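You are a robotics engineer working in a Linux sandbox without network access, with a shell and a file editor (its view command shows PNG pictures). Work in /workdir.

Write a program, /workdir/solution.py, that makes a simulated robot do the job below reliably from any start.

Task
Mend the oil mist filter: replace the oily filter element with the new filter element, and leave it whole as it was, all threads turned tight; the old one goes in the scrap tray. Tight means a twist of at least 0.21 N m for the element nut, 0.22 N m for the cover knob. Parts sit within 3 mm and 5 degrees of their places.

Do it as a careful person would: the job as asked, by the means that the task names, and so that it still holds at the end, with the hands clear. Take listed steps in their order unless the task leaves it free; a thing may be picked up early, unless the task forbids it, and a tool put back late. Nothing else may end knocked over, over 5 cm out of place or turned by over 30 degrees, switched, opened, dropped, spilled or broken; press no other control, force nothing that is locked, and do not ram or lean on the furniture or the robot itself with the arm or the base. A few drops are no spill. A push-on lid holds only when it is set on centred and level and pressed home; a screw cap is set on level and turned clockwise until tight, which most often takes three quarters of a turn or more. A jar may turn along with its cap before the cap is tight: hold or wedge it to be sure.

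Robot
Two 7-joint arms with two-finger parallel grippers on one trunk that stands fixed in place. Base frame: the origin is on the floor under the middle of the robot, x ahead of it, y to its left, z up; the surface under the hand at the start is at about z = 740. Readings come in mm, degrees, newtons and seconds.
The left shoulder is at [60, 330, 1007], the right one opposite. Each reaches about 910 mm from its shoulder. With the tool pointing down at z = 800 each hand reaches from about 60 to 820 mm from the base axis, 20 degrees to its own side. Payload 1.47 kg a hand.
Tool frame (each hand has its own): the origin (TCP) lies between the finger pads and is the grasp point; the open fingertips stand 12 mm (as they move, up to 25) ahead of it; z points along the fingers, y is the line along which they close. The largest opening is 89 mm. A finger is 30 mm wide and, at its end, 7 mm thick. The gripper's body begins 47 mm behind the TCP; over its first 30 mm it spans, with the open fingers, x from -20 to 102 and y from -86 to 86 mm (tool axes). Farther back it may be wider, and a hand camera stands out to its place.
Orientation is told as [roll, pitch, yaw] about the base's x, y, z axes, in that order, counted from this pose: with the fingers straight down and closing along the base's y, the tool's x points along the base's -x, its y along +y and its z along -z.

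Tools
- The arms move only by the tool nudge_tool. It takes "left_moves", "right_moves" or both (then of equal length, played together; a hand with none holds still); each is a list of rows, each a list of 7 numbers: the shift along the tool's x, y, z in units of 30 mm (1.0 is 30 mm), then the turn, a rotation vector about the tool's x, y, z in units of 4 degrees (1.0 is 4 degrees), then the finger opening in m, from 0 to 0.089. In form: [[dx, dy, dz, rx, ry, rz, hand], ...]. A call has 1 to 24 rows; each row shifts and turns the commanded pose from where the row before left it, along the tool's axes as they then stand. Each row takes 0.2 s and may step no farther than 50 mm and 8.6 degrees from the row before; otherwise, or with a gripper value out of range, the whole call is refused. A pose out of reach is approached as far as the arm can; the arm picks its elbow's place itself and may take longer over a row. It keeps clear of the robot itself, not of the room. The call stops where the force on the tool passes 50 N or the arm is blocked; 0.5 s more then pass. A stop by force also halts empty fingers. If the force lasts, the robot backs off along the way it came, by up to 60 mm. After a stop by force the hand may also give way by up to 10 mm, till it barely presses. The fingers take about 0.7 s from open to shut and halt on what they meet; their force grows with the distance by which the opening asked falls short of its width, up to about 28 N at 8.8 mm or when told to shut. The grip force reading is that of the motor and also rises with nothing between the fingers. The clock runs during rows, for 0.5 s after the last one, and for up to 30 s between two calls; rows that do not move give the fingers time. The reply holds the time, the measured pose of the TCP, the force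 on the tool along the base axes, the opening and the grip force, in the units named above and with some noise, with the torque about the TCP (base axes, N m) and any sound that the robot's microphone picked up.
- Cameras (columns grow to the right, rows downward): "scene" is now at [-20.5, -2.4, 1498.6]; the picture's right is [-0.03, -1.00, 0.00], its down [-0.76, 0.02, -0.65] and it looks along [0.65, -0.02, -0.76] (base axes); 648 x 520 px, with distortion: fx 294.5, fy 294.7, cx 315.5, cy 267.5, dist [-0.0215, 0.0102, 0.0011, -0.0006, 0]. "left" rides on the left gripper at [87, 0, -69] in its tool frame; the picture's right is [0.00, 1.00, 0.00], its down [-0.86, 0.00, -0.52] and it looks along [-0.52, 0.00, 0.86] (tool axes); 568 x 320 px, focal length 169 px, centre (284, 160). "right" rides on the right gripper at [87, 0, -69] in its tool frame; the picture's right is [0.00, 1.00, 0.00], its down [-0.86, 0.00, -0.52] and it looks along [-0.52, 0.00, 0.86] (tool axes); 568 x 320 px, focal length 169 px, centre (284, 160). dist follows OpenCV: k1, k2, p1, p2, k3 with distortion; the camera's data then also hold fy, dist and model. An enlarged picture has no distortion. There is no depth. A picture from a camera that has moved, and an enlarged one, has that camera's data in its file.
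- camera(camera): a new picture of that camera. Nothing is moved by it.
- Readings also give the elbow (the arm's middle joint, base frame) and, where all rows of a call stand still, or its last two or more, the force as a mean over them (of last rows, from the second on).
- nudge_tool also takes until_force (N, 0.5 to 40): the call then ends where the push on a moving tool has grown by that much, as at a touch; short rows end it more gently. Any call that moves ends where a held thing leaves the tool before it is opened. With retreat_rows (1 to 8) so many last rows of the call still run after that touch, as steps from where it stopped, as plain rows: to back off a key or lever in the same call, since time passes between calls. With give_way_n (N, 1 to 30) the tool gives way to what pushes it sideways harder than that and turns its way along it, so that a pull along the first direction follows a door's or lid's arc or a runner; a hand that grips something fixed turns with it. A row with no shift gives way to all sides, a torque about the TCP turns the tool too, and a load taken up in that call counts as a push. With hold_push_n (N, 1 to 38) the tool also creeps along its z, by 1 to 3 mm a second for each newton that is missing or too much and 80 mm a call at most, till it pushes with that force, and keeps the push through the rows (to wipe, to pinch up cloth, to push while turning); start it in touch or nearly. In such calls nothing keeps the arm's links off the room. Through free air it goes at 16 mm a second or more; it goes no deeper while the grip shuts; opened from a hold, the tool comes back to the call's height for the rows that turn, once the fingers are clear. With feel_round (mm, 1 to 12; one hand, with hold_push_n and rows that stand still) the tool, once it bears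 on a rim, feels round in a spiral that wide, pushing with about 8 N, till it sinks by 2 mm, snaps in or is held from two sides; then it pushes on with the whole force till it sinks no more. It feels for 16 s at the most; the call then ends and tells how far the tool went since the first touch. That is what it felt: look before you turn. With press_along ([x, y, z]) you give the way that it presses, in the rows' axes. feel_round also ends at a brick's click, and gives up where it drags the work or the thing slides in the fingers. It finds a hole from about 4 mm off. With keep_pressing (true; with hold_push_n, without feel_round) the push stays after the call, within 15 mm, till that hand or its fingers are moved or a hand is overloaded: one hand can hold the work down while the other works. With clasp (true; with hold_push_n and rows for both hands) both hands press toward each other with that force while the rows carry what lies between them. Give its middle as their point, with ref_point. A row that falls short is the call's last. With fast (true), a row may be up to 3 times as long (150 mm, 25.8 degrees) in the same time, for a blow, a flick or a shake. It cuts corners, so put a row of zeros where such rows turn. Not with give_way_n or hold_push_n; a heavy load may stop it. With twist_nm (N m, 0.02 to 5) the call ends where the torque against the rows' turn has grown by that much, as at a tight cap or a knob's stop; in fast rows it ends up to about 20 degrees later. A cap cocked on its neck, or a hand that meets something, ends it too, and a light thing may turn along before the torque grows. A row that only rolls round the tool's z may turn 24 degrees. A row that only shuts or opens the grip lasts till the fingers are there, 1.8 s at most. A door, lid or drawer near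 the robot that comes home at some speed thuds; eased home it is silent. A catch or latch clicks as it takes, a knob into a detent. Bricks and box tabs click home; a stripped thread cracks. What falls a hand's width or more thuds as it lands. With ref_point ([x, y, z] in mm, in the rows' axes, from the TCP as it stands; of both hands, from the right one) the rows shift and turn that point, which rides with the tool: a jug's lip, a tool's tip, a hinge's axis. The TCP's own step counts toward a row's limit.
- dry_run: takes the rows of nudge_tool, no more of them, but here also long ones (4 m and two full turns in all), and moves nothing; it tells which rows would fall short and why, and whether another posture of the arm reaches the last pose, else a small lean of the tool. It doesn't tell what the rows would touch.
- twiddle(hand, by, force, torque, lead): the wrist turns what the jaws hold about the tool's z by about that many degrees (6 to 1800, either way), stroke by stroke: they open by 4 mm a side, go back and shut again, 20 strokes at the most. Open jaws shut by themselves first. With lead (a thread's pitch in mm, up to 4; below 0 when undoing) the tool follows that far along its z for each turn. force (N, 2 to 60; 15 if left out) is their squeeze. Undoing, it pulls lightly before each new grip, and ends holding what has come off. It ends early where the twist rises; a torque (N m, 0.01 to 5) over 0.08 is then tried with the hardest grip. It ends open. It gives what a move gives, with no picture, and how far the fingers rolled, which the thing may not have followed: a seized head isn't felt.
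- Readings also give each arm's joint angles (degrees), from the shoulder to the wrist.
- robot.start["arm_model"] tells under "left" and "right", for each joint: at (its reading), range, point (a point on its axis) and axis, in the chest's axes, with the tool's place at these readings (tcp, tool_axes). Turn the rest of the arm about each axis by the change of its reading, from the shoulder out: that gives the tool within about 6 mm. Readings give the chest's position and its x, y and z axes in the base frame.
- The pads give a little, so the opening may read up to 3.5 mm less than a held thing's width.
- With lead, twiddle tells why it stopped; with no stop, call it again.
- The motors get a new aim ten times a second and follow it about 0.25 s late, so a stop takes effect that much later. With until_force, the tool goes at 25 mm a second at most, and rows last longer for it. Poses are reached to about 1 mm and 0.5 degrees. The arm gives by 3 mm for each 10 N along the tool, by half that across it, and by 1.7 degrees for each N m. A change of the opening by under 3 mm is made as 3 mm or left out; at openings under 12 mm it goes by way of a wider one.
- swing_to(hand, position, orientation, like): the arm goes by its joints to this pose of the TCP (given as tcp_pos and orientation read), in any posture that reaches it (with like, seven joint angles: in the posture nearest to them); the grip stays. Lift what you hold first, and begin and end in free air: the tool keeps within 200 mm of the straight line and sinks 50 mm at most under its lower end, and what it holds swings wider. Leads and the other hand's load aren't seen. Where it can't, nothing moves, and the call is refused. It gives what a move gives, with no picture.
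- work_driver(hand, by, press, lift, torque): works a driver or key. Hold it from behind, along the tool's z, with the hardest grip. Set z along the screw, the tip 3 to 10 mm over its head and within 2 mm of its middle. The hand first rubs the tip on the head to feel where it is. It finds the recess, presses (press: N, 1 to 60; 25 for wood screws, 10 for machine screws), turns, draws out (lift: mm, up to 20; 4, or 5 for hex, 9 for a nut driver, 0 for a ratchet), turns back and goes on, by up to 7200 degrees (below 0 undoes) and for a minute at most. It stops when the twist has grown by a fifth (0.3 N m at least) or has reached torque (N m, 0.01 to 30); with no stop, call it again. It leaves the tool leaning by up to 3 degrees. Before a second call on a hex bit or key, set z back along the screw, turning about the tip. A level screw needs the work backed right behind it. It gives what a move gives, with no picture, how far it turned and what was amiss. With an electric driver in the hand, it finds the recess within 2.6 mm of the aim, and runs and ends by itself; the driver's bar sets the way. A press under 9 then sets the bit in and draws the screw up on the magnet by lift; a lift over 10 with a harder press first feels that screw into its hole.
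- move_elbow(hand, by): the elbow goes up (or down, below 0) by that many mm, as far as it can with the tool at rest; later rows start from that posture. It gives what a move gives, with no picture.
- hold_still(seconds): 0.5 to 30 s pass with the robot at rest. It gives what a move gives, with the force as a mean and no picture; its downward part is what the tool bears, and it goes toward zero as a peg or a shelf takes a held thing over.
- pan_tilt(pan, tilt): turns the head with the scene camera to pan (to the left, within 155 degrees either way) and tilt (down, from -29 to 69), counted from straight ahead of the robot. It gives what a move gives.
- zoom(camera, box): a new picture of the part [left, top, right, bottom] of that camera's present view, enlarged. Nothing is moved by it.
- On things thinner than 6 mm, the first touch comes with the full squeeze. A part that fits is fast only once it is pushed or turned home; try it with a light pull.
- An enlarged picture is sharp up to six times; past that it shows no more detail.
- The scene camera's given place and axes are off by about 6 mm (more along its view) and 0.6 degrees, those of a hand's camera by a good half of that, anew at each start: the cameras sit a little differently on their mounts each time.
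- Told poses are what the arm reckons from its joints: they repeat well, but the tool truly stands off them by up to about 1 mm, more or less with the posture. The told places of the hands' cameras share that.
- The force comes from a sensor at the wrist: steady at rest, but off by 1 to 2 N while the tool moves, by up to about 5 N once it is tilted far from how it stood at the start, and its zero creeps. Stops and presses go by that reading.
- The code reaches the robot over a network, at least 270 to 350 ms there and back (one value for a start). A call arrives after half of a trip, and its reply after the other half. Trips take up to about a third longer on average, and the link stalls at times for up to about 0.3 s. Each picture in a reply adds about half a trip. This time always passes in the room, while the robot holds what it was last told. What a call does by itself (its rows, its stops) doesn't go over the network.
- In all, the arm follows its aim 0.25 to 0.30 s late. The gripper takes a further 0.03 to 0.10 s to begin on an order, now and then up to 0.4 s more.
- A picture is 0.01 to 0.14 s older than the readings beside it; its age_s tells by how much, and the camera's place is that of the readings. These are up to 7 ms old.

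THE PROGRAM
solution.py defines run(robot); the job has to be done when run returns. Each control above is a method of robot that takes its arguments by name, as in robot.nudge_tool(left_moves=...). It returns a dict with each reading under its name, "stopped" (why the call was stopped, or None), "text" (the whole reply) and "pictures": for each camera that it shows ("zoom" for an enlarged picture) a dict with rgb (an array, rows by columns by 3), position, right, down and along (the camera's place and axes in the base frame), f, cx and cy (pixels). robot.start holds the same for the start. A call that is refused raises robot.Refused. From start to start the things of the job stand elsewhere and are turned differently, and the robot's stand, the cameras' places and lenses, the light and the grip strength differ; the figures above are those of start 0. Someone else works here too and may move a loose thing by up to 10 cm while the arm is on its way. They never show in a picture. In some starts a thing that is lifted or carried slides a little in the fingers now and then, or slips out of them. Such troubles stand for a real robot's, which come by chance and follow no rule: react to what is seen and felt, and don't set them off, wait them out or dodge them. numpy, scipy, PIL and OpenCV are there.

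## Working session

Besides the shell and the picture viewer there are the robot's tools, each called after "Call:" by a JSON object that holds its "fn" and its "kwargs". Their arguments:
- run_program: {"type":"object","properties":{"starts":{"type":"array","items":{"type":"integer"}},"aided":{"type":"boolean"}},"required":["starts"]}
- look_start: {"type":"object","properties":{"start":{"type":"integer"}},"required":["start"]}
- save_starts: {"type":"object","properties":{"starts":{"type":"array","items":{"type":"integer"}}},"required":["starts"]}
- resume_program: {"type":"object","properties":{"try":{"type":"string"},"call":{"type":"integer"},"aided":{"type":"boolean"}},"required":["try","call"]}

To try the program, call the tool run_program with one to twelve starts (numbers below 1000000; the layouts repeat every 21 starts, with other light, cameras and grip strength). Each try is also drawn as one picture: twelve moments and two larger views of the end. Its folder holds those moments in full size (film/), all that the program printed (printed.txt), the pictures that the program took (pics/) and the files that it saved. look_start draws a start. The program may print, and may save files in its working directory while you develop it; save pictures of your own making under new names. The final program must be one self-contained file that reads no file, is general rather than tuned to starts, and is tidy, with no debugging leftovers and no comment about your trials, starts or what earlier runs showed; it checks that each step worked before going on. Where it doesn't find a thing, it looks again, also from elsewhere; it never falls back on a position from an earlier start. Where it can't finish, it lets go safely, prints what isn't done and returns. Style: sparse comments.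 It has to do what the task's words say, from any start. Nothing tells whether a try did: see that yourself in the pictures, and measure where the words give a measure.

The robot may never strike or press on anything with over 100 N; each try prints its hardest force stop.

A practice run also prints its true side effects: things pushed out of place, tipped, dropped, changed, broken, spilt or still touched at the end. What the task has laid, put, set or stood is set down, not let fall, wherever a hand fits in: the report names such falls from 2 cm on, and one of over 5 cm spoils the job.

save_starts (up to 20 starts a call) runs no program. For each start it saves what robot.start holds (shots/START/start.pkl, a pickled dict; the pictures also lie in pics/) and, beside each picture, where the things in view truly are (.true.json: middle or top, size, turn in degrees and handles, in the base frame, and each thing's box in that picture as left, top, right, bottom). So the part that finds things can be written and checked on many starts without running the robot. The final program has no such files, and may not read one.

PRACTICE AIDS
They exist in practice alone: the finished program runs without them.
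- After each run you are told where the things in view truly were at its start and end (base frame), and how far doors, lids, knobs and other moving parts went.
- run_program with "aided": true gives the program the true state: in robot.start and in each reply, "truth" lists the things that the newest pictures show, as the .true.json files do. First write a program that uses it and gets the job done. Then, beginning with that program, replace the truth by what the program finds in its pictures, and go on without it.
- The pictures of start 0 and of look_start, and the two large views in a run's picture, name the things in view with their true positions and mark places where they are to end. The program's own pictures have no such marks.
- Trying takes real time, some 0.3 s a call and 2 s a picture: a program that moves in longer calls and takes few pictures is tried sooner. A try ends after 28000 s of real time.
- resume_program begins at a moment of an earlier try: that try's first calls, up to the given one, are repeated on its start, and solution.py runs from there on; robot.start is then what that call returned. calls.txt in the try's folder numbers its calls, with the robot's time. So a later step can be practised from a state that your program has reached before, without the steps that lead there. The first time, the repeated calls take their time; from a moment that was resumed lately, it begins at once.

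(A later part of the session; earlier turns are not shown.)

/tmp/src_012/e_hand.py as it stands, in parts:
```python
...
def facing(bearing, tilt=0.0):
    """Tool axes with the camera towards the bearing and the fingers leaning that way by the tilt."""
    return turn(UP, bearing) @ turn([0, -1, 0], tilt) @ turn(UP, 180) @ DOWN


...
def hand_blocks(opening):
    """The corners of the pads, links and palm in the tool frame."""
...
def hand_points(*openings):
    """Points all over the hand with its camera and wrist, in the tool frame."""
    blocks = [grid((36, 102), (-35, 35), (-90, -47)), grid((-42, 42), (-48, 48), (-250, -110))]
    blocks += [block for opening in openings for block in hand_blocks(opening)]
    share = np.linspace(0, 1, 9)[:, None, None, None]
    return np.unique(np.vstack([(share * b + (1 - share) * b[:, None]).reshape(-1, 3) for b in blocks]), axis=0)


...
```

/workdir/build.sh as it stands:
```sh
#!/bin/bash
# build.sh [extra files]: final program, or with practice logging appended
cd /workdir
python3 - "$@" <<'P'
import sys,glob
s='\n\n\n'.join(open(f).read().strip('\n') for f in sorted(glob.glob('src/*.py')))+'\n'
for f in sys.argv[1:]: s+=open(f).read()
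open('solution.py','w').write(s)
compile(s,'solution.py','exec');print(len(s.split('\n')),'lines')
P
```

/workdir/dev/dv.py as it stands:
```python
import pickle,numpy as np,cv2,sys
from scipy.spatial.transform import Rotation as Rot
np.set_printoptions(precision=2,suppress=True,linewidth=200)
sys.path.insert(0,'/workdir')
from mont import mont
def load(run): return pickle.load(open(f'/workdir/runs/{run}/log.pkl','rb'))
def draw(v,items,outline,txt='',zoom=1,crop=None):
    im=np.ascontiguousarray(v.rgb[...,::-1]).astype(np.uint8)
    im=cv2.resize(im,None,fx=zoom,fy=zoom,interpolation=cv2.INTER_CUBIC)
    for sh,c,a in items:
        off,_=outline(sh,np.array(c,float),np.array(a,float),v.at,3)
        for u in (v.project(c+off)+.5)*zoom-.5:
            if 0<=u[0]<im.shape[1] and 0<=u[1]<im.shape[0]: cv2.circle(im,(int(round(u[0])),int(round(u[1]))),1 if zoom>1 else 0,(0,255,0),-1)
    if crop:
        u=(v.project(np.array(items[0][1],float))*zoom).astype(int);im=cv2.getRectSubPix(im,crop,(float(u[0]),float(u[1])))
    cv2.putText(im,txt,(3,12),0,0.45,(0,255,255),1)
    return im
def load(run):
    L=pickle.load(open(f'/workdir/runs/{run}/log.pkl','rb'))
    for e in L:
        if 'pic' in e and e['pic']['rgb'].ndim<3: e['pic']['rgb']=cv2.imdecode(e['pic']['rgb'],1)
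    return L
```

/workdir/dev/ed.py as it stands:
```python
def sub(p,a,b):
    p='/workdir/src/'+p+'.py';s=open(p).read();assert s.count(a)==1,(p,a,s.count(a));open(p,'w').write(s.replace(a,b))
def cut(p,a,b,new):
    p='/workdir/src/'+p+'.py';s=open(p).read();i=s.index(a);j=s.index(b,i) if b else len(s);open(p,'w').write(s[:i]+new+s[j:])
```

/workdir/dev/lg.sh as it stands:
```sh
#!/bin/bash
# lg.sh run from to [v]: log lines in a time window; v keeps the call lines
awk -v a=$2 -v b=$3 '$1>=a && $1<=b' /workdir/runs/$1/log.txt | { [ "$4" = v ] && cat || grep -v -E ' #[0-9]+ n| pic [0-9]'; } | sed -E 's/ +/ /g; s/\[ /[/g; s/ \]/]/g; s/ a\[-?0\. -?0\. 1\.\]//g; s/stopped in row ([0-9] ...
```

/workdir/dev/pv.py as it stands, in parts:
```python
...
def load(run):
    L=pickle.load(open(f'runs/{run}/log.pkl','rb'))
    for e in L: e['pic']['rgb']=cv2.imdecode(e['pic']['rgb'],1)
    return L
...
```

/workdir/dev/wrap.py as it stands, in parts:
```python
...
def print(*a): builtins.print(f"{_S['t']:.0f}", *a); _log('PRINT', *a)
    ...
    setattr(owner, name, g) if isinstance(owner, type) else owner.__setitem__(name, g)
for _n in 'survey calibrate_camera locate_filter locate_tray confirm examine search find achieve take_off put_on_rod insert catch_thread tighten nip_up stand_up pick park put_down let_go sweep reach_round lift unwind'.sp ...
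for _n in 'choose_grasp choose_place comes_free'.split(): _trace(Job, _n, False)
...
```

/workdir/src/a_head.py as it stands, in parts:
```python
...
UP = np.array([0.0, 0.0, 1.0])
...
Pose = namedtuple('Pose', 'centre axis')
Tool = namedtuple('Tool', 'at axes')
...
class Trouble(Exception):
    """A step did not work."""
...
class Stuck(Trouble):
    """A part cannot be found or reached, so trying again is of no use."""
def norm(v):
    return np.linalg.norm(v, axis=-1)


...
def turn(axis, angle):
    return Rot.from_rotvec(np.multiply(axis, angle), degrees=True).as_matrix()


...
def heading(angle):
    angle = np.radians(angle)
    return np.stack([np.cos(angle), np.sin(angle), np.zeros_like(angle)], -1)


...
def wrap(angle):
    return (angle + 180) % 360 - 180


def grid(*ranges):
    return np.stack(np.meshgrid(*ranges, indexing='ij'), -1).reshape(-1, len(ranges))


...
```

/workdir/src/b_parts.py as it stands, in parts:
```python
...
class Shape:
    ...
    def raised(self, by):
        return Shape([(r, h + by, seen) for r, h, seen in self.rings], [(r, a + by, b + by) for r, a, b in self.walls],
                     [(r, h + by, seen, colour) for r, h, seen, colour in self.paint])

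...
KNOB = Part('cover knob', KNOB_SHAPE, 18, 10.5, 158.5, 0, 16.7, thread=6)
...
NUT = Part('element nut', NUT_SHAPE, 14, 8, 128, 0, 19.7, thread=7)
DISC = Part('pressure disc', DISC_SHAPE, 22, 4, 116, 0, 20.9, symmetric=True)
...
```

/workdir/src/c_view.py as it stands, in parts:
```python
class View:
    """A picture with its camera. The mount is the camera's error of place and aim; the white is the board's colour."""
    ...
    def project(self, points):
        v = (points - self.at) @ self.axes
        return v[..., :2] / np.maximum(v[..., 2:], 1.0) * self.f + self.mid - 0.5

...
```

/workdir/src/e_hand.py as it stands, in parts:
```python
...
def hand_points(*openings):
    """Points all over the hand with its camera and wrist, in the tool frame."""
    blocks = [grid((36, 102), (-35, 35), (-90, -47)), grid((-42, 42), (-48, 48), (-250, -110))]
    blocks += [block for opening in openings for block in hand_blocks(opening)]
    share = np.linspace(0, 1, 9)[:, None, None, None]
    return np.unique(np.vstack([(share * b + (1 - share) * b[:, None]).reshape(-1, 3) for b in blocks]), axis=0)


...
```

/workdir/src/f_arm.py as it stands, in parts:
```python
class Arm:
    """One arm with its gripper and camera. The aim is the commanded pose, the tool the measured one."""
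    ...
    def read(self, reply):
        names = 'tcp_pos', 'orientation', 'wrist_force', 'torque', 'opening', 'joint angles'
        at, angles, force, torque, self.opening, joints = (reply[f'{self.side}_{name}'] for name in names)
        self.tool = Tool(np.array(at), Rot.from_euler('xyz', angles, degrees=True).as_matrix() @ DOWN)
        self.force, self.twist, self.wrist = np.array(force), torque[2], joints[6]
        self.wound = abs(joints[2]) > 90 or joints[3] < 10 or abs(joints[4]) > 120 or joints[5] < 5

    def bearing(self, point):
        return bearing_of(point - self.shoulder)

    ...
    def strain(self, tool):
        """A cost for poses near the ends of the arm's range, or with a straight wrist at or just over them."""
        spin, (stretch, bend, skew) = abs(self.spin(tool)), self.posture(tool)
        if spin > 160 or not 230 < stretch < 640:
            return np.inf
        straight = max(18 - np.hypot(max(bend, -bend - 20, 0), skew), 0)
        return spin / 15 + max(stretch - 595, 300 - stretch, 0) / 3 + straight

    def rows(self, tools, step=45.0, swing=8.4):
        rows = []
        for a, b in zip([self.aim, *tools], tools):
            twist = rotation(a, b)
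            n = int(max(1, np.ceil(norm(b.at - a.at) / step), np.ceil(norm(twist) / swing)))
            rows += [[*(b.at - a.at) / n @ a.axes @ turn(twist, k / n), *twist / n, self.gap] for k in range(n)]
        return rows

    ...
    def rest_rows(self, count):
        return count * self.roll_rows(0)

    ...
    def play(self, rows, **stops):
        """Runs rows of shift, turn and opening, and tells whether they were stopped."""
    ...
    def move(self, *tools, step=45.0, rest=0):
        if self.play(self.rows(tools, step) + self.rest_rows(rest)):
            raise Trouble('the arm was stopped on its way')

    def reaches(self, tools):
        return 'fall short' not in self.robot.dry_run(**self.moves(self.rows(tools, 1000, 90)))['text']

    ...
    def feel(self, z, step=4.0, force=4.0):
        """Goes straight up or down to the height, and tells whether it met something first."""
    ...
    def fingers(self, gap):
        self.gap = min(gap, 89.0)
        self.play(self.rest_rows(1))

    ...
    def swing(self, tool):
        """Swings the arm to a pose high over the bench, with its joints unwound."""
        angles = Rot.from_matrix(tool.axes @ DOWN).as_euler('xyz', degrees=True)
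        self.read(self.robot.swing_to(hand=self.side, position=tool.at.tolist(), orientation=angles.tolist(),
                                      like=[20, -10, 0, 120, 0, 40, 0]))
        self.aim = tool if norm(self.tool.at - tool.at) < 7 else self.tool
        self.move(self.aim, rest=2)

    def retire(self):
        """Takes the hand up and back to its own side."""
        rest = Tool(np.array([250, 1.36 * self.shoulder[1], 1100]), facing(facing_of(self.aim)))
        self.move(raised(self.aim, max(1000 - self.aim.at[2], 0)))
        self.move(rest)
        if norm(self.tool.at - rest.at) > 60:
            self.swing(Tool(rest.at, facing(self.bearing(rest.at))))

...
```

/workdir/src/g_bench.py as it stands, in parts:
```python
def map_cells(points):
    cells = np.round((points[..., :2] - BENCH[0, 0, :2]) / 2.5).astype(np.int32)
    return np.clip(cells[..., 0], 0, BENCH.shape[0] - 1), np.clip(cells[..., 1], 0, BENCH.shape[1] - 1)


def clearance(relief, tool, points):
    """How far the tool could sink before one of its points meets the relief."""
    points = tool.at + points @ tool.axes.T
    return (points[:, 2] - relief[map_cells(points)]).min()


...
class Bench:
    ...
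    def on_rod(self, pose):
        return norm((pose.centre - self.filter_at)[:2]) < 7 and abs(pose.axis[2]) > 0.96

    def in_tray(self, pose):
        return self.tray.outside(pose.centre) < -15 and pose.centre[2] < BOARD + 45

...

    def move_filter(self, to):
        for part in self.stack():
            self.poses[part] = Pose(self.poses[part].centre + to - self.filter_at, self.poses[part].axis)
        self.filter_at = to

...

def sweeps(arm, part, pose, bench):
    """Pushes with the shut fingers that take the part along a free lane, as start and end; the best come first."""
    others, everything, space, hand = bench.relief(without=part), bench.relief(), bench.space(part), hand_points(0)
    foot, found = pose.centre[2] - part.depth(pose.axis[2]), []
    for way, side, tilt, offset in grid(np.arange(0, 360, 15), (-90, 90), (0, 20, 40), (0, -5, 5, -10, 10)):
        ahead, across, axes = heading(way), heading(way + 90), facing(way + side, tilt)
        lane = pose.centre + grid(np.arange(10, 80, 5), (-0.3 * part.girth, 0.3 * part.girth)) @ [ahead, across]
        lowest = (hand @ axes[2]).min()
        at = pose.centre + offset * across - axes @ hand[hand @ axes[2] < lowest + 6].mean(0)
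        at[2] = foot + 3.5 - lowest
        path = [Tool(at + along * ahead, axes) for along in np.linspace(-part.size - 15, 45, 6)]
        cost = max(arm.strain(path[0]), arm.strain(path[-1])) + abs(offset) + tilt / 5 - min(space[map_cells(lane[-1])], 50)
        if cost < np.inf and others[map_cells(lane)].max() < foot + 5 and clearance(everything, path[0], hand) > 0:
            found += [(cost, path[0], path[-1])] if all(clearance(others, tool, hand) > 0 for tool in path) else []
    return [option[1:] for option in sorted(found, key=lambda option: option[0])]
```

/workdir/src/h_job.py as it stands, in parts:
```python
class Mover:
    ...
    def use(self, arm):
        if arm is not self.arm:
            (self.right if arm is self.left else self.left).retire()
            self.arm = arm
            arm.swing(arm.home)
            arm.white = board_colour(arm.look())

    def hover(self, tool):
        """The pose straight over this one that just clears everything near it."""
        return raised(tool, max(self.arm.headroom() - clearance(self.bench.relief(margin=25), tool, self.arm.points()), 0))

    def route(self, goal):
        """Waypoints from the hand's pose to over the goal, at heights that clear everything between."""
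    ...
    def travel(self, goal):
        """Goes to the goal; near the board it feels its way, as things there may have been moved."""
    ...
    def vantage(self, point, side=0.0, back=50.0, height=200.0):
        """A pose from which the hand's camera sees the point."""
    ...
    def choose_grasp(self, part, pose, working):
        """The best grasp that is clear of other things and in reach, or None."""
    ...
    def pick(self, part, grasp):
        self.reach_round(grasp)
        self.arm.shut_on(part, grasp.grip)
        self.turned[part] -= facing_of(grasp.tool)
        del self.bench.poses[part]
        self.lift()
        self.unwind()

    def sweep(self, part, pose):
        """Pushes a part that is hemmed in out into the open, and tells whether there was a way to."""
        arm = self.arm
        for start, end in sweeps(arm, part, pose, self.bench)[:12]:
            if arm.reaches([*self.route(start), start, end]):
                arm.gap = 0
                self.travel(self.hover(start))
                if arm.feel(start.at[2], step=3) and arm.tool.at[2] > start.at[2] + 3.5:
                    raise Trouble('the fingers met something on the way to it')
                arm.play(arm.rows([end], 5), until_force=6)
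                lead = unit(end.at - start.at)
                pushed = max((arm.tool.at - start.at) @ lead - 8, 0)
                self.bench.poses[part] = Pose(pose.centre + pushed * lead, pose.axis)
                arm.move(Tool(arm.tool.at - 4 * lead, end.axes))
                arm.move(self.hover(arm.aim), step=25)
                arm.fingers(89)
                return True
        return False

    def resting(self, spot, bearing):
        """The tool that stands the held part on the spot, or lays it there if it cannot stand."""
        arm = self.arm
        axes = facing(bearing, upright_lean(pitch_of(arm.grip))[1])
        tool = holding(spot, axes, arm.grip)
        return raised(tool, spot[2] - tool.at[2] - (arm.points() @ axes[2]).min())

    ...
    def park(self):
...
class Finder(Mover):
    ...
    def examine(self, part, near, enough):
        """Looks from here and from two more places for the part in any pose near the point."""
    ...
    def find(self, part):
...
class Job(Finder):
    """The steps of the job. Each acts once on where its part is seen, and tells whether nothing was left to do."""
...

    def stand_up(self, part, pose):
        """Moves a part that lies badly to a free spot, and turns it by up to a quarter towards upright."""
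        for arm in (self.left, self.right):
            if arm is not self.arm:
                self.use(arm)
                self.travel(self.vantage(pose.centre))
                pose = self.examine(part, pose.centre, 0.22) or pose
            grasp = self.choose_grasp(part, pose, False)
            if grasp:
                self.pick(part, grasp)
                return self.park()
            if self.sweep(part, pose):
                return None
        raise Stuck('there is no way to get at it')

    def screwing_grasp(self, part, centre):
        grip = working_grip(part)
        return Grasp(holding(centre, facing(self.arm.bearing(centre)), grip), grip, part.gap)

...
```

View /workdir/pics/a.png

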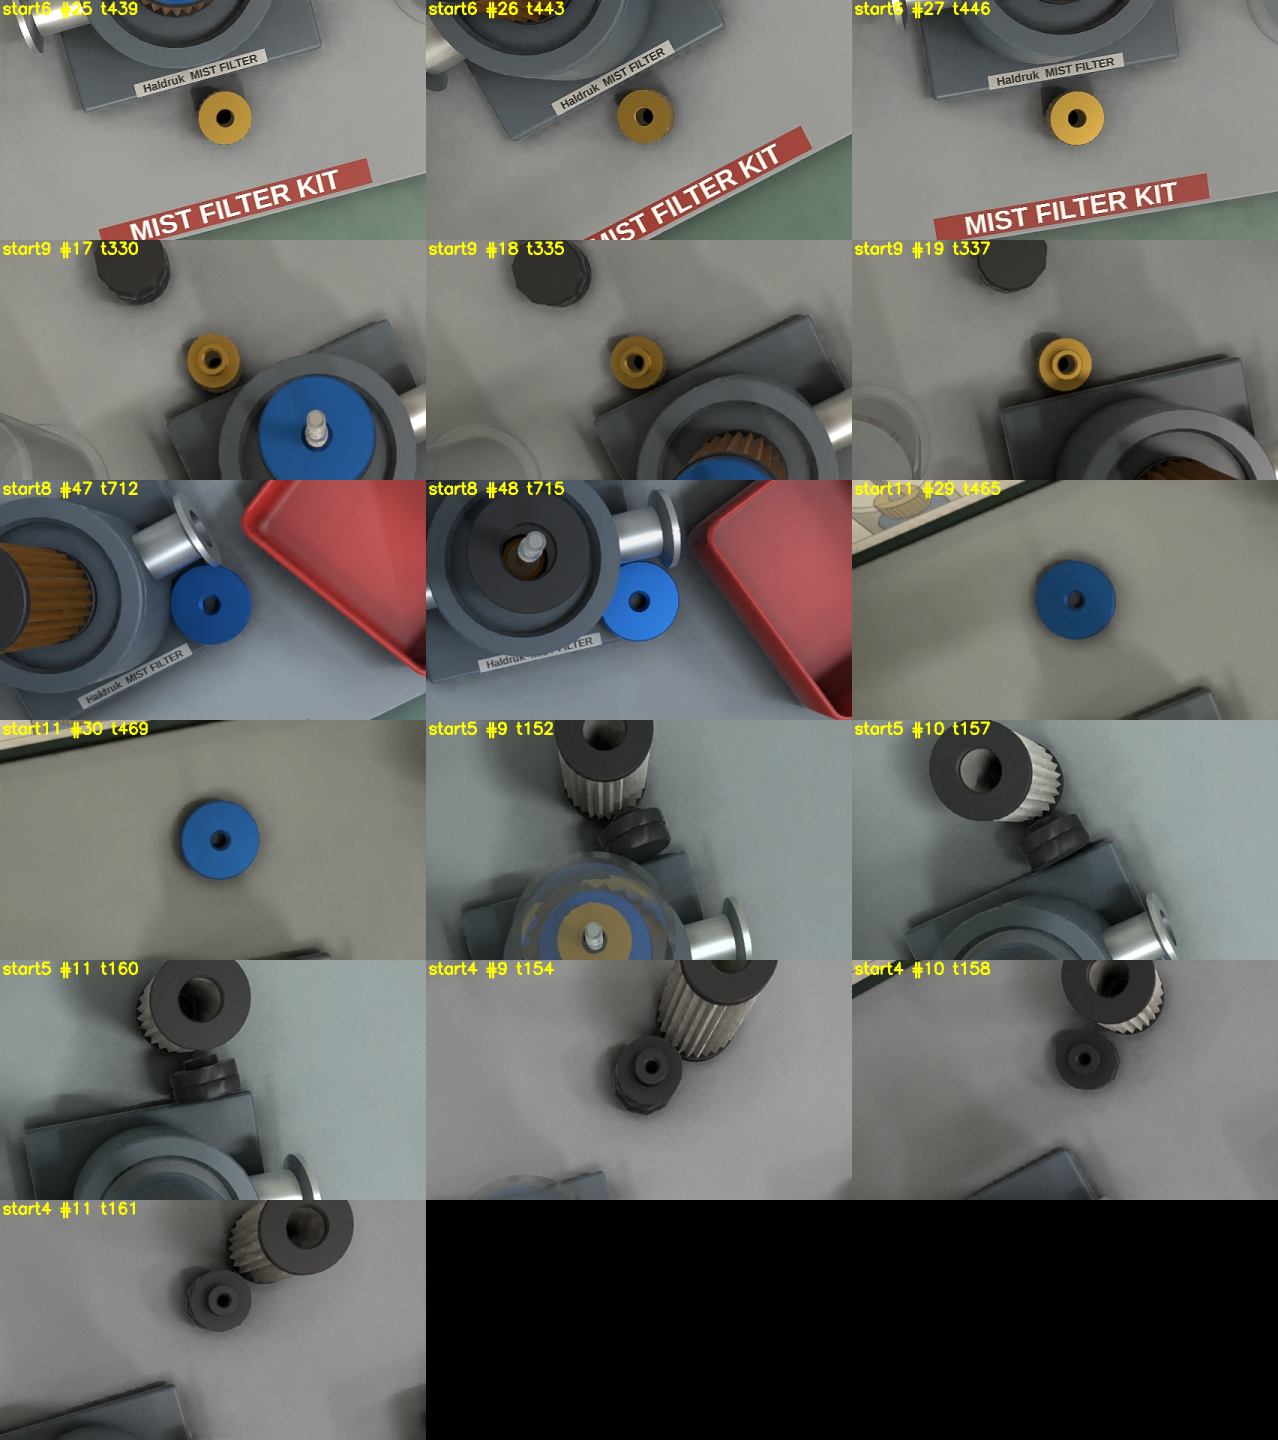

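```bash
cd /workdir && W=260 dev/lg.sh 015_start6 455 462 v | tail -8; W=260 dev/lg.sh 015_start9 338 352 v | tail -9; ls runs/015_start6/film
```

```text
 455.7 #212 n22 [509.5, 171.9, 876.7] [0.0, 15.2, 11.0] f [0.6 0.1 -0.2] tq -0.01 op 44.0 q [-38, 108, 20, 70, -166]
 457.7 #213 n6 [509.0, 171.9, 849.0] [0.0, 15.2, 11.1] f [0.5 0.1 -0.2] tq 0.0 op 44.0 q [-36, 110, 22, 67, -167]
 457.7 = feel 849.41 -> False at [509. 171.9 849.] f[0.5 0.1 -0.2]
 460.1 #214 n18 [508.9, 171.7, 826.2] [0.0, 15.1, 11.1] f [0.4 0. 0.] tq -0.01 op 44.0 q [-35, 111, 23, 64, -168] STOP8 uf
 461.4 #215 n16 [509.4, 171.2, 826.1] [-0.2, 14.8, 11.1] f [0.2 0.1 -0.2] tq -0.01 op 44.0 q [-35, 111, 23, 64, -168] STOP2 uf
 461.4 = feel 780.00 -> True at [509.4 171.2 826.1] f[0.2 0.1 -0.2]
 461.4 PRINT element nut: the fingers met something on the way to it
 461.4 > let_go 
 344.4 #156 n6 [666.2, 109.3, 879.8] [-0.3, 14.9, -170.1] f [0.4 0. 0.] tq -0.01 op 43.9 q [-3, 95, -10, 43, 39]
 348.6 #157 n24 [667.1, 109.2, 825.4] [-0.2, 14.7, -169.9] f [1.1 -0.1 0.1] tq 0.05 op 43.9 q [-3, 96, -10, 37, 40] STOP16 uf
 350.1 #158 n16 [667.4, 109.9, 822.4] [-0.2, 14.6, -169.8] f [3.2 0.1 -1.4] tq 0.08 op 43.9 q [-3, 96, -10, 37, 40] STOP4 uf
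 351.7 #159 n15 [667.1, 109.3, 822.0] [0.0, 14.2, -169.7] f [0.4 -0.2 0.4] tq 0.0 op 43.9 q [-3, 96, -10, 37, 39] STOP3 uf
 351.7 = feel 780.00 -> True at [667.1 109.3 822.] f[0.4 -0.2 0.4]
 351.7 PRINT element nut: the fingers met something on the way to it
 351.7 > let_go 
00_0s.png
01_39s.png
02_65s.png
03_100s.png
04_148s.png
05_207s.png
06_262s.png
07_368s.png
08_506s.png
09_660s.png
10_733s.png
11_833s.png
```

View /workdir/runs/015_start6/film.png

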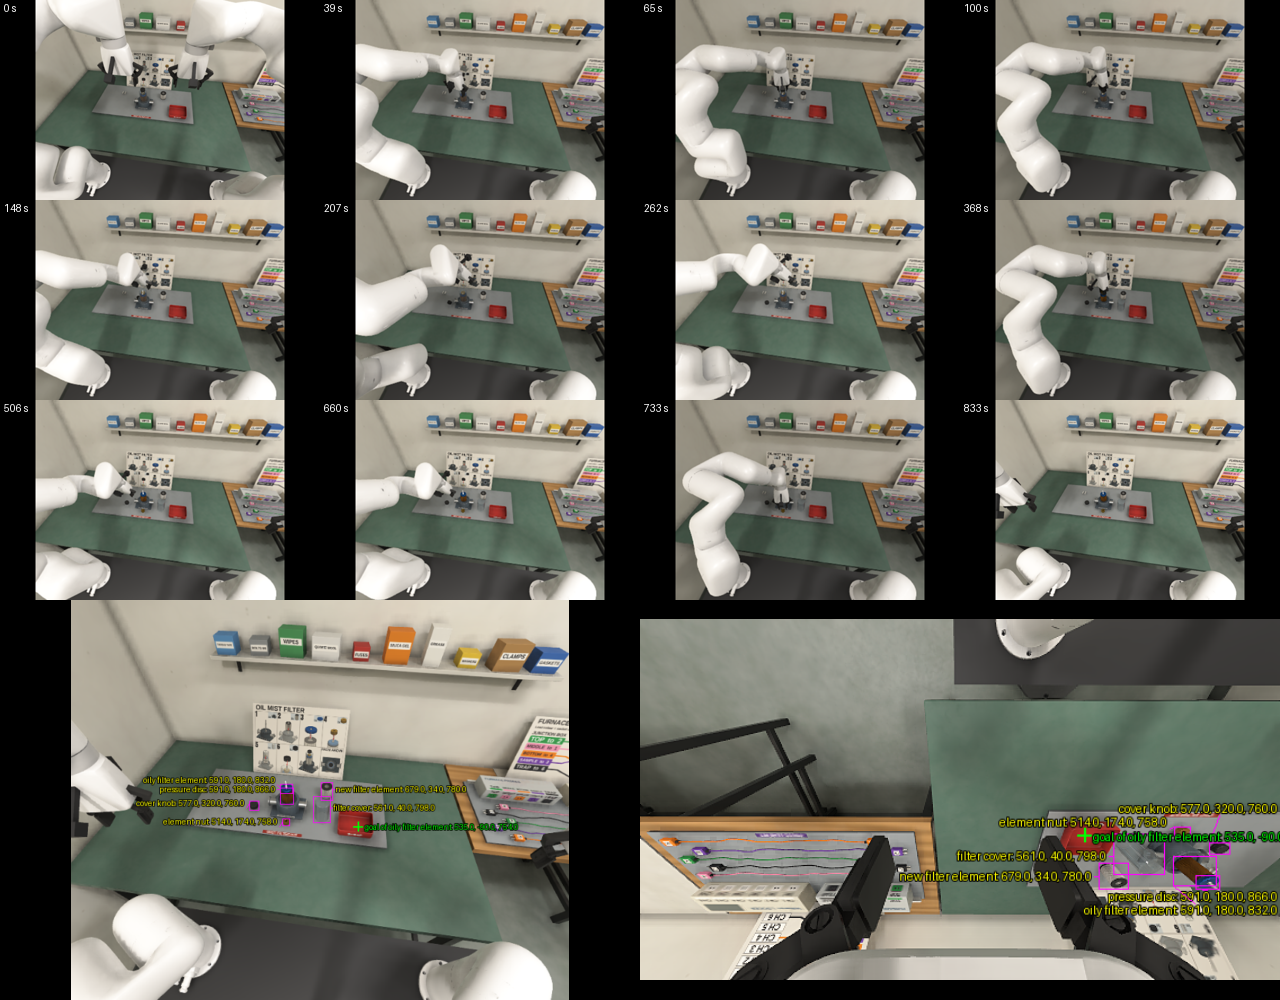

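```bash
cd /workdir && cat > dev/side.py <<'E'


def run(robot):
    import pickle
    L, R = Arm(robot, 'left'), Arm(robot, 'right')
    R.retire(); out = []
    robot.pan_tilt(pan=15, tilt=30)
    for b, t in ((90, 0), (0, 0)):
        ax = turn([0, 1, 0], -30) @ facing(b, t)
        L.swing(Tool(np.array([560., 130, 1050]), ax))
        p = robot.camera(camera='scene')['pictures']['scene']
        A = np.array([p[k] for k in ('right', 'down', 'along')]).T
        v = (L.tool.at - 110 * L.tool.axes[:, 2] - p['position']) @ A; u = v[:2] / v[2] * p['f'] + [p['cx'], p['cy']]
        z = robot.zoom(camera='scene', box=[int(u[0] - 90), int(u[1] - 80), int(u[0] + 90), int(u[1] + 80)])['pictures']['zoom']
        out.append((z, tuple(L.tool), L.opening))
    pickle.dump(out, open('side.pkl', 'wb'))
E
./build.sh dev/side.py
```

```text
1548 lines
```

Call:
{"fn": "run_program", "kwargs": {"starts": [0], "aided": true}}

```text
start 0: the program ran to its end; ended at 18 s after 11 calls; force stops 0; side effects: none; picture: runs/016_start0/film.png
truly, at the start (base frame, mm): new filter element middle [687.0, -18.0, 780.0], turned 30.0 degrees; pressure disc middle [590.0, 180.0, 866.0], turned -90.0 degrees; filter cover middle [590.0, 180.0, 850.0], turned -90.0 degrees; element nut middle [590.0, 180.0, 878.0], turned -90.0 degrees; cover knob middle [590.0, 180.0, 908.0], turned -90.0 degrees; oily filter element middle [590.0, 180.0, 832.0], turned -90.0 degrees; scrap top [535.0, -90.0, 754.0], turned -90.0 degrees; scrap tray middle [535.0, -90.0, 767.0], turned -90.0 degrees
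truly, at the end (base frame, mm): new filter element middle [687.0, -18.0, 780.0], turned 30.0 degrees; pressure disc middle [590.0, 180.0, 866.0], turned -90.0 degrees; filter cover middle [590.0, 180.0, 850.0], turned -90.0 degrees; element nut middle [590.0, 180.0, 878.0], turned -90.0 degrees; cover knob middle [590.0, 180.0, 908.0], turned -90.0 degrees; oily filter element middle [590.0, 180.0, 832.0], turned -90.0 degrees; scrap top [535.0, -90.0, 754.0], turned -90.0 degrees; mist filter housing middle [590.0, 180.0, 828.0], turned -90.0 degrees; mist filter kit board middle [620.0, 180.0, 749.0], turned -90.0 degrees; scrap tray middle [535.0, -90.0, 767.0], turned -90.0 degrees; mist filter leaflet middle [890.0, 180.0, 873.0], turned -90.0 degrees; wool carton middle [934.0, 80.0, 1235.0], turned -93.0 degrees; wipe carton middle [942.0, 200.0, 1242.0], turned -93.0 degrees
```

```bash
cd /workdir && python3 - <<'E'
import pickle
exec(open('dev/rv.py').read())
ims=[]
for z,tool,op in pickle.load(open('runs/016_start0/side.pkl','rb')):
    v=View(z,np.zeros(6),np.ones(3)); t=Tool(*tool)
    im=np.ascontiguousarray(z['rgb'][...,::-1]); k=700/im.shape[1]; im=cv2.resize(im,None,fx=k,fy=k,interpolation=cv2.INTER_CUBIC)
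    B=[grid((36, 102), (-35, 35), (-90, -47)), grid((-42, 42), (-48, 48), (-250, -110))]+hand_blocks(op)
    for b in B:
        u=(v.project(t.at+b@t.axes.T)*k).astype(np.int32); cv2.polylines(im,[cv2.convexHull(u)],True,(0,255,0),1)
    for x in range(-80,121,20):
        for zz in range(-240,21,20):
            p=[x,0,zz] if not ims else [0,x,zz]
            u=(v.project(t.at+t.axes@p)*k).astype(int); cv2.circle(im,tuple(map(int,u)),2,(0,0,255) if x and zz else (255,0,0),-1)
    ims.append(im)
cv2.imwrite('pics/a.png',np.hstack(ims))
E
```

```text
(no output)
```

View /workdir/pics/a.png

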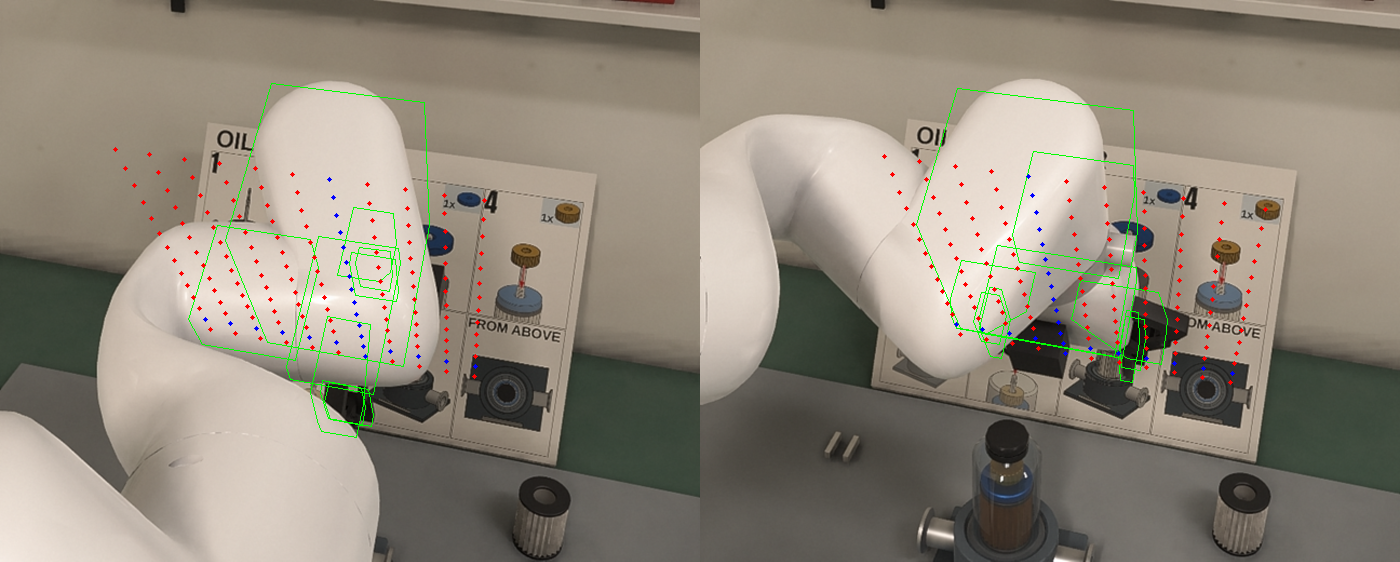

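```bash
cd /workdir && sed -i 's/turn(\[0, 1, 0\], -30)/turn([0, 1, 0], 35)/; s/560., 130, 1050/360., 80, 1000/; s/pan=15, tilt=30/pan=10, tilt=42/; s/((90, 0), (0, 0))/((-90, 0), (0, 0))/' dev/side.py && ./build.sh dev/side.py
```

```text
1548 lines
```

Call:
{"fn": "run_program", "kwargs": {"starts": [0], "aided": true}}

```text
start 0: the program ran to its end; ended at 16 s after 11 calls; force stops 0; side effects: none; picture: runs/017_start0/film.png
truly, at the start (base frame, mm): new filter element middle [687.0, -18.0, 780.0], turned 30.0 degrees; pressure disc middle [590.0, 180.0, 866.0], turned -90.0 degrees; filter cover middle [590.0, 180.0, 850.0], turned -90.0 degrees; element nut middle [590.0, 180.0, 878.0], turned -90.0 degrees; cover knob middle [590.0, 180.0, 908.0], turned -90.0 degrees; oily filter element middle [590.0, 180.0, 832.0], turned -90.0 degrees; scrap top [535.0, -90.0, 754.0], turned -90.0 degrees; scrap tray middle [535.0, -90.0, 767.0], turned -90.0 degrees
truly, at the end (base frame, mm): new filter element middle [687.0, -18.0, 780.0], turned 30.0 degrees; pressure disc middle [590.0, 180.0, 866.0], turned -90.0 degrees; filter cover middle [590.0, 180.0, 850.0], turned -90.0 degrees; element nut middle [590.0, 180.0, 878.0], turned -90.0 degrees; cover knob middle [590.0, 180.0, 908.0], turned -90.0 degrees; oily filter element middle [590.0, 180.0, 832.0], turned -90.0 degrees; scrap top [535.0, -90.0, 754.0], turned -90.0 degrees; mist filter housing middle [590.0, 180.0, 828.0], turned -90.0 degrees; scrap tray middle [535.0, -90.0, 767.0], turned -90.0 degrees; mist filter kit board middle [620.0, 180.0, 749.0], turned -90.0 degrees
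```

```bash
cd /workdir && cat > dev/side2.py <<'E'
import pickle
exec(open('dev/rv.py').read())
ims=[]
for z,tool,op in pickle.load(open('runs/017_start0/side.pkl','rb')):
    v=View(z,np.zeros(6),np.ones(3)); t=Tool(*tool)
    im=np.ascontiguousarray(z['rgb'][...,::-1]); k=700/im.shape[1]; im=cv2.resize(im,None,fx=k,fy=k,interpolation=cv2.INTER_CUBIC)
    B=[grid((36, 102), (-35, 35), (-90, -47)), grid((-42, 42), (-48, 48), (-250, -110))]+hand_blocks(op)
    for b in B:
        u=(v.project(t.at+b@t.axes.T)*k).astype(np.int32); cv2.polylines(im,[cv2.convexHull(u)],True,(0,255,0),1)
    for x in range(-80,121,20):
        for zz in range(-240,21,20):
            p=[x,0,zz] if not ims else [0,x,zz]
            u=(v.project(t.at+t.axes@p)*k).astype(int); cv2.circle(im,tuple(map(int,u)),2,(0,0,255) if x and zz else (255,0,0),-1)
    ims.append(im)
cv2.imwrite('pics/a.png',np.hstack(ims))
E
python3 dev/side2.py
```

```text
(no output)
```

View /workdir/pics/a.png

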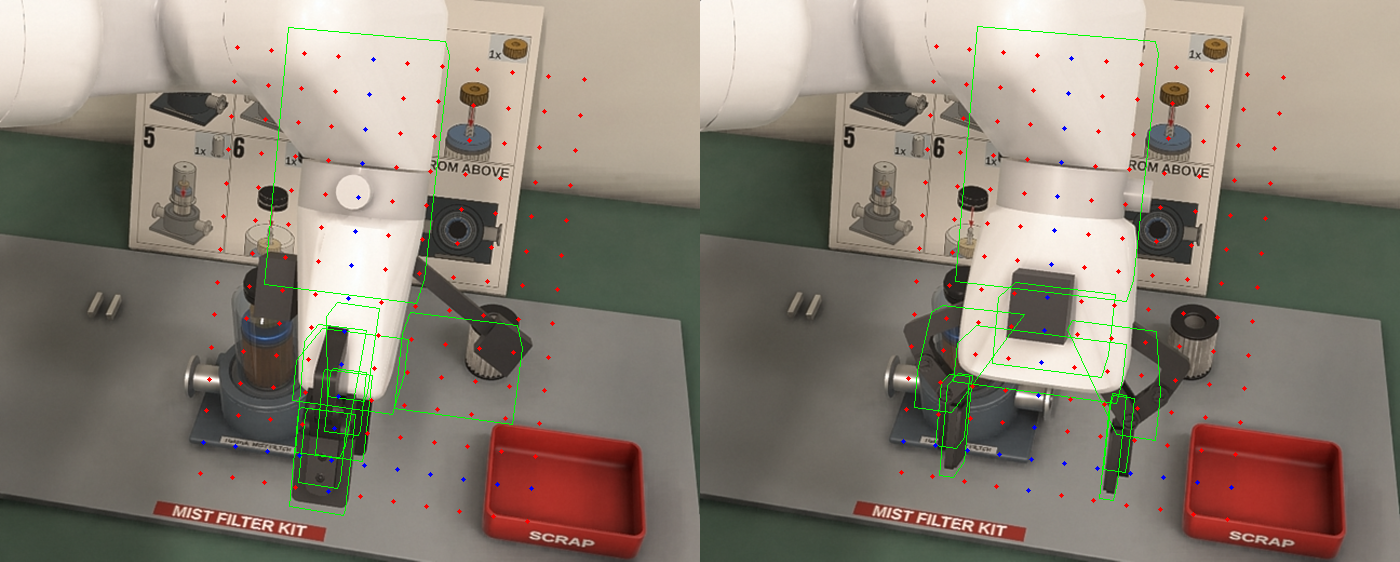

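```bash
cd /workdir && cp src/g_bench.py /tmp/g_sweep.py && cp src/h_job.py /tmp/h_sweep.py && python3 - <<'E'
exec(open('dev/ed.py').read())
sub('e_hand','''    blocks = [grid((36, 102), (-35, 35), (-90, -47)), grid((-42, 42), (-48, 48), (-250, -110))]
''','''    blocks = [grid((36, 102), (-35, 35), (-90, -47)), grid((-60, -25), (-22, 22), (-135, -82)),
              grid((-42, 42), (-48, 48), (-250, -110))]
''')
cut('g_bench','def sweeps(',None,'''def drags(arm, part, pose, bench):
    """Ways to press the shut fingers on the part and draw it along a free lane, as start and end; the best first."""
    relief, space, hand = bench.relief(without=part), bench.space(part), hand_points(0)
    flat, depth, found = abs(pose.axis[2]) > 0.8, part.depth(pose.axis[2]), []
    top = pose.centre + (part.half if flat else depth) * UP
    for way, spin, tilt in grid(np.arange(0, 360, 20), np.arange(-150, 151, 30), (0, 20, 40)):
        ahead, axes = heading(way), facing(arm.bearing(top) + spin, tilt)
        lane = top + grid(np.arange(15, 75, 5), (-0.4 * part.girth, 0.4 * part.girth)) @ [ahead, heading(way + 90)]
        heights = hand @ axes[2]
        at = top + 0.4 * flat * part.radius * ahead - axes @ hand[heights < heights.min() + 1].mean(0)
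        path = [Tool(at + along * ahead, axes) for along in (0, 20, 40, 60)]
        cost = arm.strain(path[0]) + arm.strain(path[-1]) + tilt / 5 - min(space[map_cells(lane[-1])], 50)
        cost += max(norm((lane[-1] - arm.shoulder)[:2]) - 550, 0) / 2
        if cost < np.inf and relief[map_cells(lane)].max() < pose.centre[2] - depth + 5:
            found += [(cost, path[0], path[-1])] if all(clearance(relief, tool, hand) > 3 for tool in path) else []
    return [option[1:] for option in sorted(found, key=lambda option: option[0])]
''')
cut('h_job','    def sweep(','    def resting(','''    def drag(self, part, pose):
        """Draws a part that is hemmed in or far off into the open, and tells whether there was a way to."""
        arm = self.arm
        for start, end in drags(arm, part, pose, self.bench)[:12]:
            if arm.reaches([*self.route(start), start, end]):
                arm.gap = 0
                self.travel(self.hover(start))
                if not arm.feel(start.at[2] - 8, step=3) or arm.tool.at[2] > start.at[2] + 10:
                    raise Trouble('the fingers did not come down on it')
                goal = raised(end, arm.aim.at[2] - start.at[2])
                arm.play(arm.rest_rows(3) + arm.rows([goal], 4), hold_push_n=4, press_along=(-UP @ start.axes).tolist())
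                self.bench.poses[part] = Pose(pose.centre + end.at - start.at, pose.axis)
                arm.aim = arm.tool
                arm.move(self.hover(arm.aim), step=25)
                arm.fingers(89)
                return True
        return False

''')
cut('h_job','    def stand_up(','    def screwing_grasp','''    def shift(self, part, pose):
        """Moves a part to a free spot, turned by up to a quarter towards upright, and tells whether there was a way to."""
        grasp = self.choose_grasp(part, pose, False)
        if not grasp:
            return self.drag(part, pose)
        self.pick(part, grasp)
        self.park()
        return True

    def stand_up(self, part, pose):
        """Shifts a part that lies badly, or else a part that is in the way, or else tries with the right arm."""
        if self.shift(part, pose) or any(self.shift(other, self.find(other)) for other in self.bench.beside(part)):
            return
        self.use(self.right)
        self.travel(self.vantage(pose.centre))
        if not self.shift(part, self.examine(part, pose.centre, 0.22) or pose):
            raise Stuck('there is no way to get at it')

''')
sub('g_bench','''    def move_filter(''','''    def beside(self, part):
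        return [other for other, pose in self.poses.items() if other is not part and not self.on_rod(pose)
                and not self.in_tray(pose) and norm(pose.centre - self.poses[part].centre) < 110]

    def move_filter(''')
s=open('dev/wrap.py').read().replace('let_go sweep reach_round','let_go drag reach_round');open('dev/wrap.py','w').write(s)
s=open('dev/m5.py').read().replace('sweeps(','drags(');open('dev/m5.py','w').write(s)
E
cd dev; python3 m5.py; cd ..
cat > dev/fault3.py <<'E'


_left = {KNOB: 1, NUT: 1, DISC: 2}
_rem = Job.remove
def _r(self, part, pose):
    if not self.bench.on_rod(pose) and _left.get(part):
        _left[part] -= 1
        builtins.print(part.name, 'drag', self.drag(part, pose))
        return False
    return _rem(self, part, pose)
Job.remove = _r
def _sc(self, part, pose): raise Stuck('end of test')
Job.scrap = _sc
E
./build.sh dev/wrap.py dev/fault3.py
```

```text
93 [0.22437453269958496, 0.21795892715454102] [(array([524.8, 228.3, 792.4]), array([514.4, 287.4, 792.4]), 46), (array([517.8, 221. , 792.8]), array([507.4, 280.1, 792.8]), 46), (array([519.1, 217.9, 792.4]), array([508.7, 277. , 792.4]), 256)]
cover knob [ 76.8 -13.3  10.5] [-0. -0. -1.]
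Counter({('pressure disc', 'grasp'): 25, ('filter cover', 'grasp'): 25, ('new element', 'grasp'): 25, ('cover knob', 'grasp'): 23, ('element nut', 'grasp'): 20, ('element nut', 'sweep'): 5, ('cover knob', 'none'): 1, ('cover knob', 'sweep'): 1})
1634 lines
```

Call:
{"fn": "run_program", "kwargs": {"starts": [0,4], "aided": true}}

```text
start 0: the program ran to its end; ended at 448 s after 229 calls; force stops 0; side effects: none; picture: runs/018_start0/film.png
truly, at the start (base frame, mm): new filter element middle [687.0, -18.0, 780.0], turned 30.0 degrees; pressure disc middle [590.0, 180.0, 866.0], turned -90.0 degrees; filter cover middle [590.0, 180.0, 850.0], turned -90.0 degrees; element nut middle [590.0, 180.0, 878.0], turned -90.0 degrees; cover knob middle [590.0, 180.0, 908.0], turned -90.0 degrees; oily filter element middle [590.0, 180.0, 832.0], turned -90.0 degrees; scrap top [535.0, -90.0, 754.0], turned -90.0 degrees; scrap tray middle [535.0, -90.0, 767.0], turned -90.0 degrees
truly, at the end (base frame, mm): new filter element middle [687.0, -18.0, 780.0], turned 30.0 degrees; pressure disc middle [579.0, 380.0, 754.0], turned -69.0 degrees; filter cover middle [661.0, 300.0, 798.0], turned -77.0 degrees; element nut middle [503.0, 305.0, 758.0], turned -95.0 degrees; cover knob middle [528.0, 59.0, 760.0], turned -15.0 degrees; oily filter element middle [590.0, 180.0, 832.0], turned -90.0 degrees; scrap top [535.0, -90.0, 754.0], turned -90.0 degrees
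cover knob drag True
element nut drag True
pressure disc drag True
pressure disc drag True
441 Stopped: end of test. Not done: put the oily element in the scrap tray; fit the new element; fit the pressure disc; fit the element nut; fit the filter cover; fit the cover knob.

start 4: the program ran to its end; ended at 511 s after 251 calls; force stops 0; side effects: none; picture: runs/018_start4/film.png
truly, at the start (base frame, mm): new filter element middle [808.0, -9.0, 780.0], turned 155.0 degrees; pressure disc middle [690.0, 130.0, 866.0], turned -90.0 degrees; filter cover middle [690.0, 130.0, 850.0], turned -90.0 degrees; element nut middle [690.0, 130.0, 878.0], turned -90.0 degrees; cover knob middle [690.0, 130.0, 908.0], turned -90.0 degrees; oily filter element middle [690.0, 130.0, 832.0], turned -90.0 degrees; scrap top [635.0, -140.0, 754.0], turned -90.0 degrees; scrap tray middle [635.0, -140.0, 767.0], turned -90.0 degrees
truly, at the end (base frame, mm): new filter element middle [808.0, -9.0, 780.0], turned 155.0 degrees; pressure disc middle [605.0, 396.0, 754.0], turned -65.0 degrees; filter cover middle [661.0, 320.0, 798.0], turned -73.0 degrees; element nut middle [600.0, 19.0, 758.0], turned 153.0 degrees; cover knob middle [602.0, 240.0, 760.0], turned 2.0 degrees; oily filter element middle [690.0, 130.0, 832.0], turned -90.0 degrees; scrap top [635.0, -140.0, 754.0], turned -90.0 degrees
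cover knob drag True
element nut drag True
pressure disc drag True
pressure disc drag True
503 Stopped: end of test. Not done: put the oily element in the scrap tray; fit the new element; fit the pressure disc; fit the element nut; fit the filter cover; fit the cover knob.
```

```bash
cd /workdir && for s in 0 4; do W=200 dev/lg.sh 018_start$s 0 2000 | grep -E "drag|< find|PRINT" | grep -A3 "> drag" | grep -v "< drag"; done
```

```text
 148.7 > drag cover knob P[581.1 39.2 760.5]
 167.5 < find -> P[528.2 58.9 760.5] TRUE [529.0, 59.0, 760.0] yaw-15.0 tilt0 @167.5
 170.8 < find -> P[589.6 179.9 849.7] TRUE [590.0, 180.0, 850.0] yaw-90.0 tilt0 @170.8
--
 325.7 > drag element nut P[500.8 300.2 758.]
 360.4 < find -> P[502.6 305. 758.] TRUE [503.0, 305.0, 758.0] yaw-95.0 tilt0 @360.4
 366.2 < find -> P[589.8 180. 865.7] TRUE [590.0, 180.0, 866.0] yaw-90.0 tilt0 @366.2
--
 402.4 > drag pressure disc P[580.9 380.2 754.]
 420.5 < find -> P[523. 380.3 754.] TRUE [523.0, 380.0, 754.0] yaw-68.0 tilt0 @420.5
 420.5 > drag pressure disc P[523. 380.3 754.]
 437.2 < find -> P[578.9 380.2 754.] TRUE [579.0, 380.0, 754.0] yaw-69.0 tilt0 @437.2
 440.9 < find -> P[590.1 180.1 831.7] TRUE [590.0, 180.0, 832.0] yaw-90.0 tilt0 @440.9
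 150.3 > drag cover knob P[601. 239.6 760.5]
 178.8 < find -> P[601.9 239.5 760.5] TRUE [602.0, 240.0, 760.0] yaw2.0 tilt0 @178.8
 186.3 < find -> P[689.9 130.4 850.] TRUE [690.0, 130.0, 850.0] yaw-90.0 tilt0 @186.3
--
 342.2 > drag element nut P[601.1 18.6 758.]
 365.3 < find -> P[545.4 38.3 750.6] a[-0.67 -0.01 0.74] TRUE [545.0, 38.0, 752.0] yaw-176.0 tilt42 @365.3
 416.5 < find -> P[600.5 19.2 758.] TRUE [600.0, 19.0, 758.0] yaw153.0 tilt0 @416.5
--
 456.4 > drag pressure disc P[601.4 399.7 754.]
 477.4 < find -> P[612.9 449.9 754.] TRUE [612.0, 450.0, 754.0] yaw-64.0 tilt0 @477.4
 477.4 > drag pressure disc P[612.9 449.9 754.]
 498.9 < find -> P[605.5 395.7 754.] TRUE [605.0, 396.0, 754.0] yaw-65.0 tilt0 @498.9
 503.4 < find -> P[690.3 130.2 832.] TRUE [690.0, 130.0, 832.0] yaw-90.0 tilt0 @503.4
```

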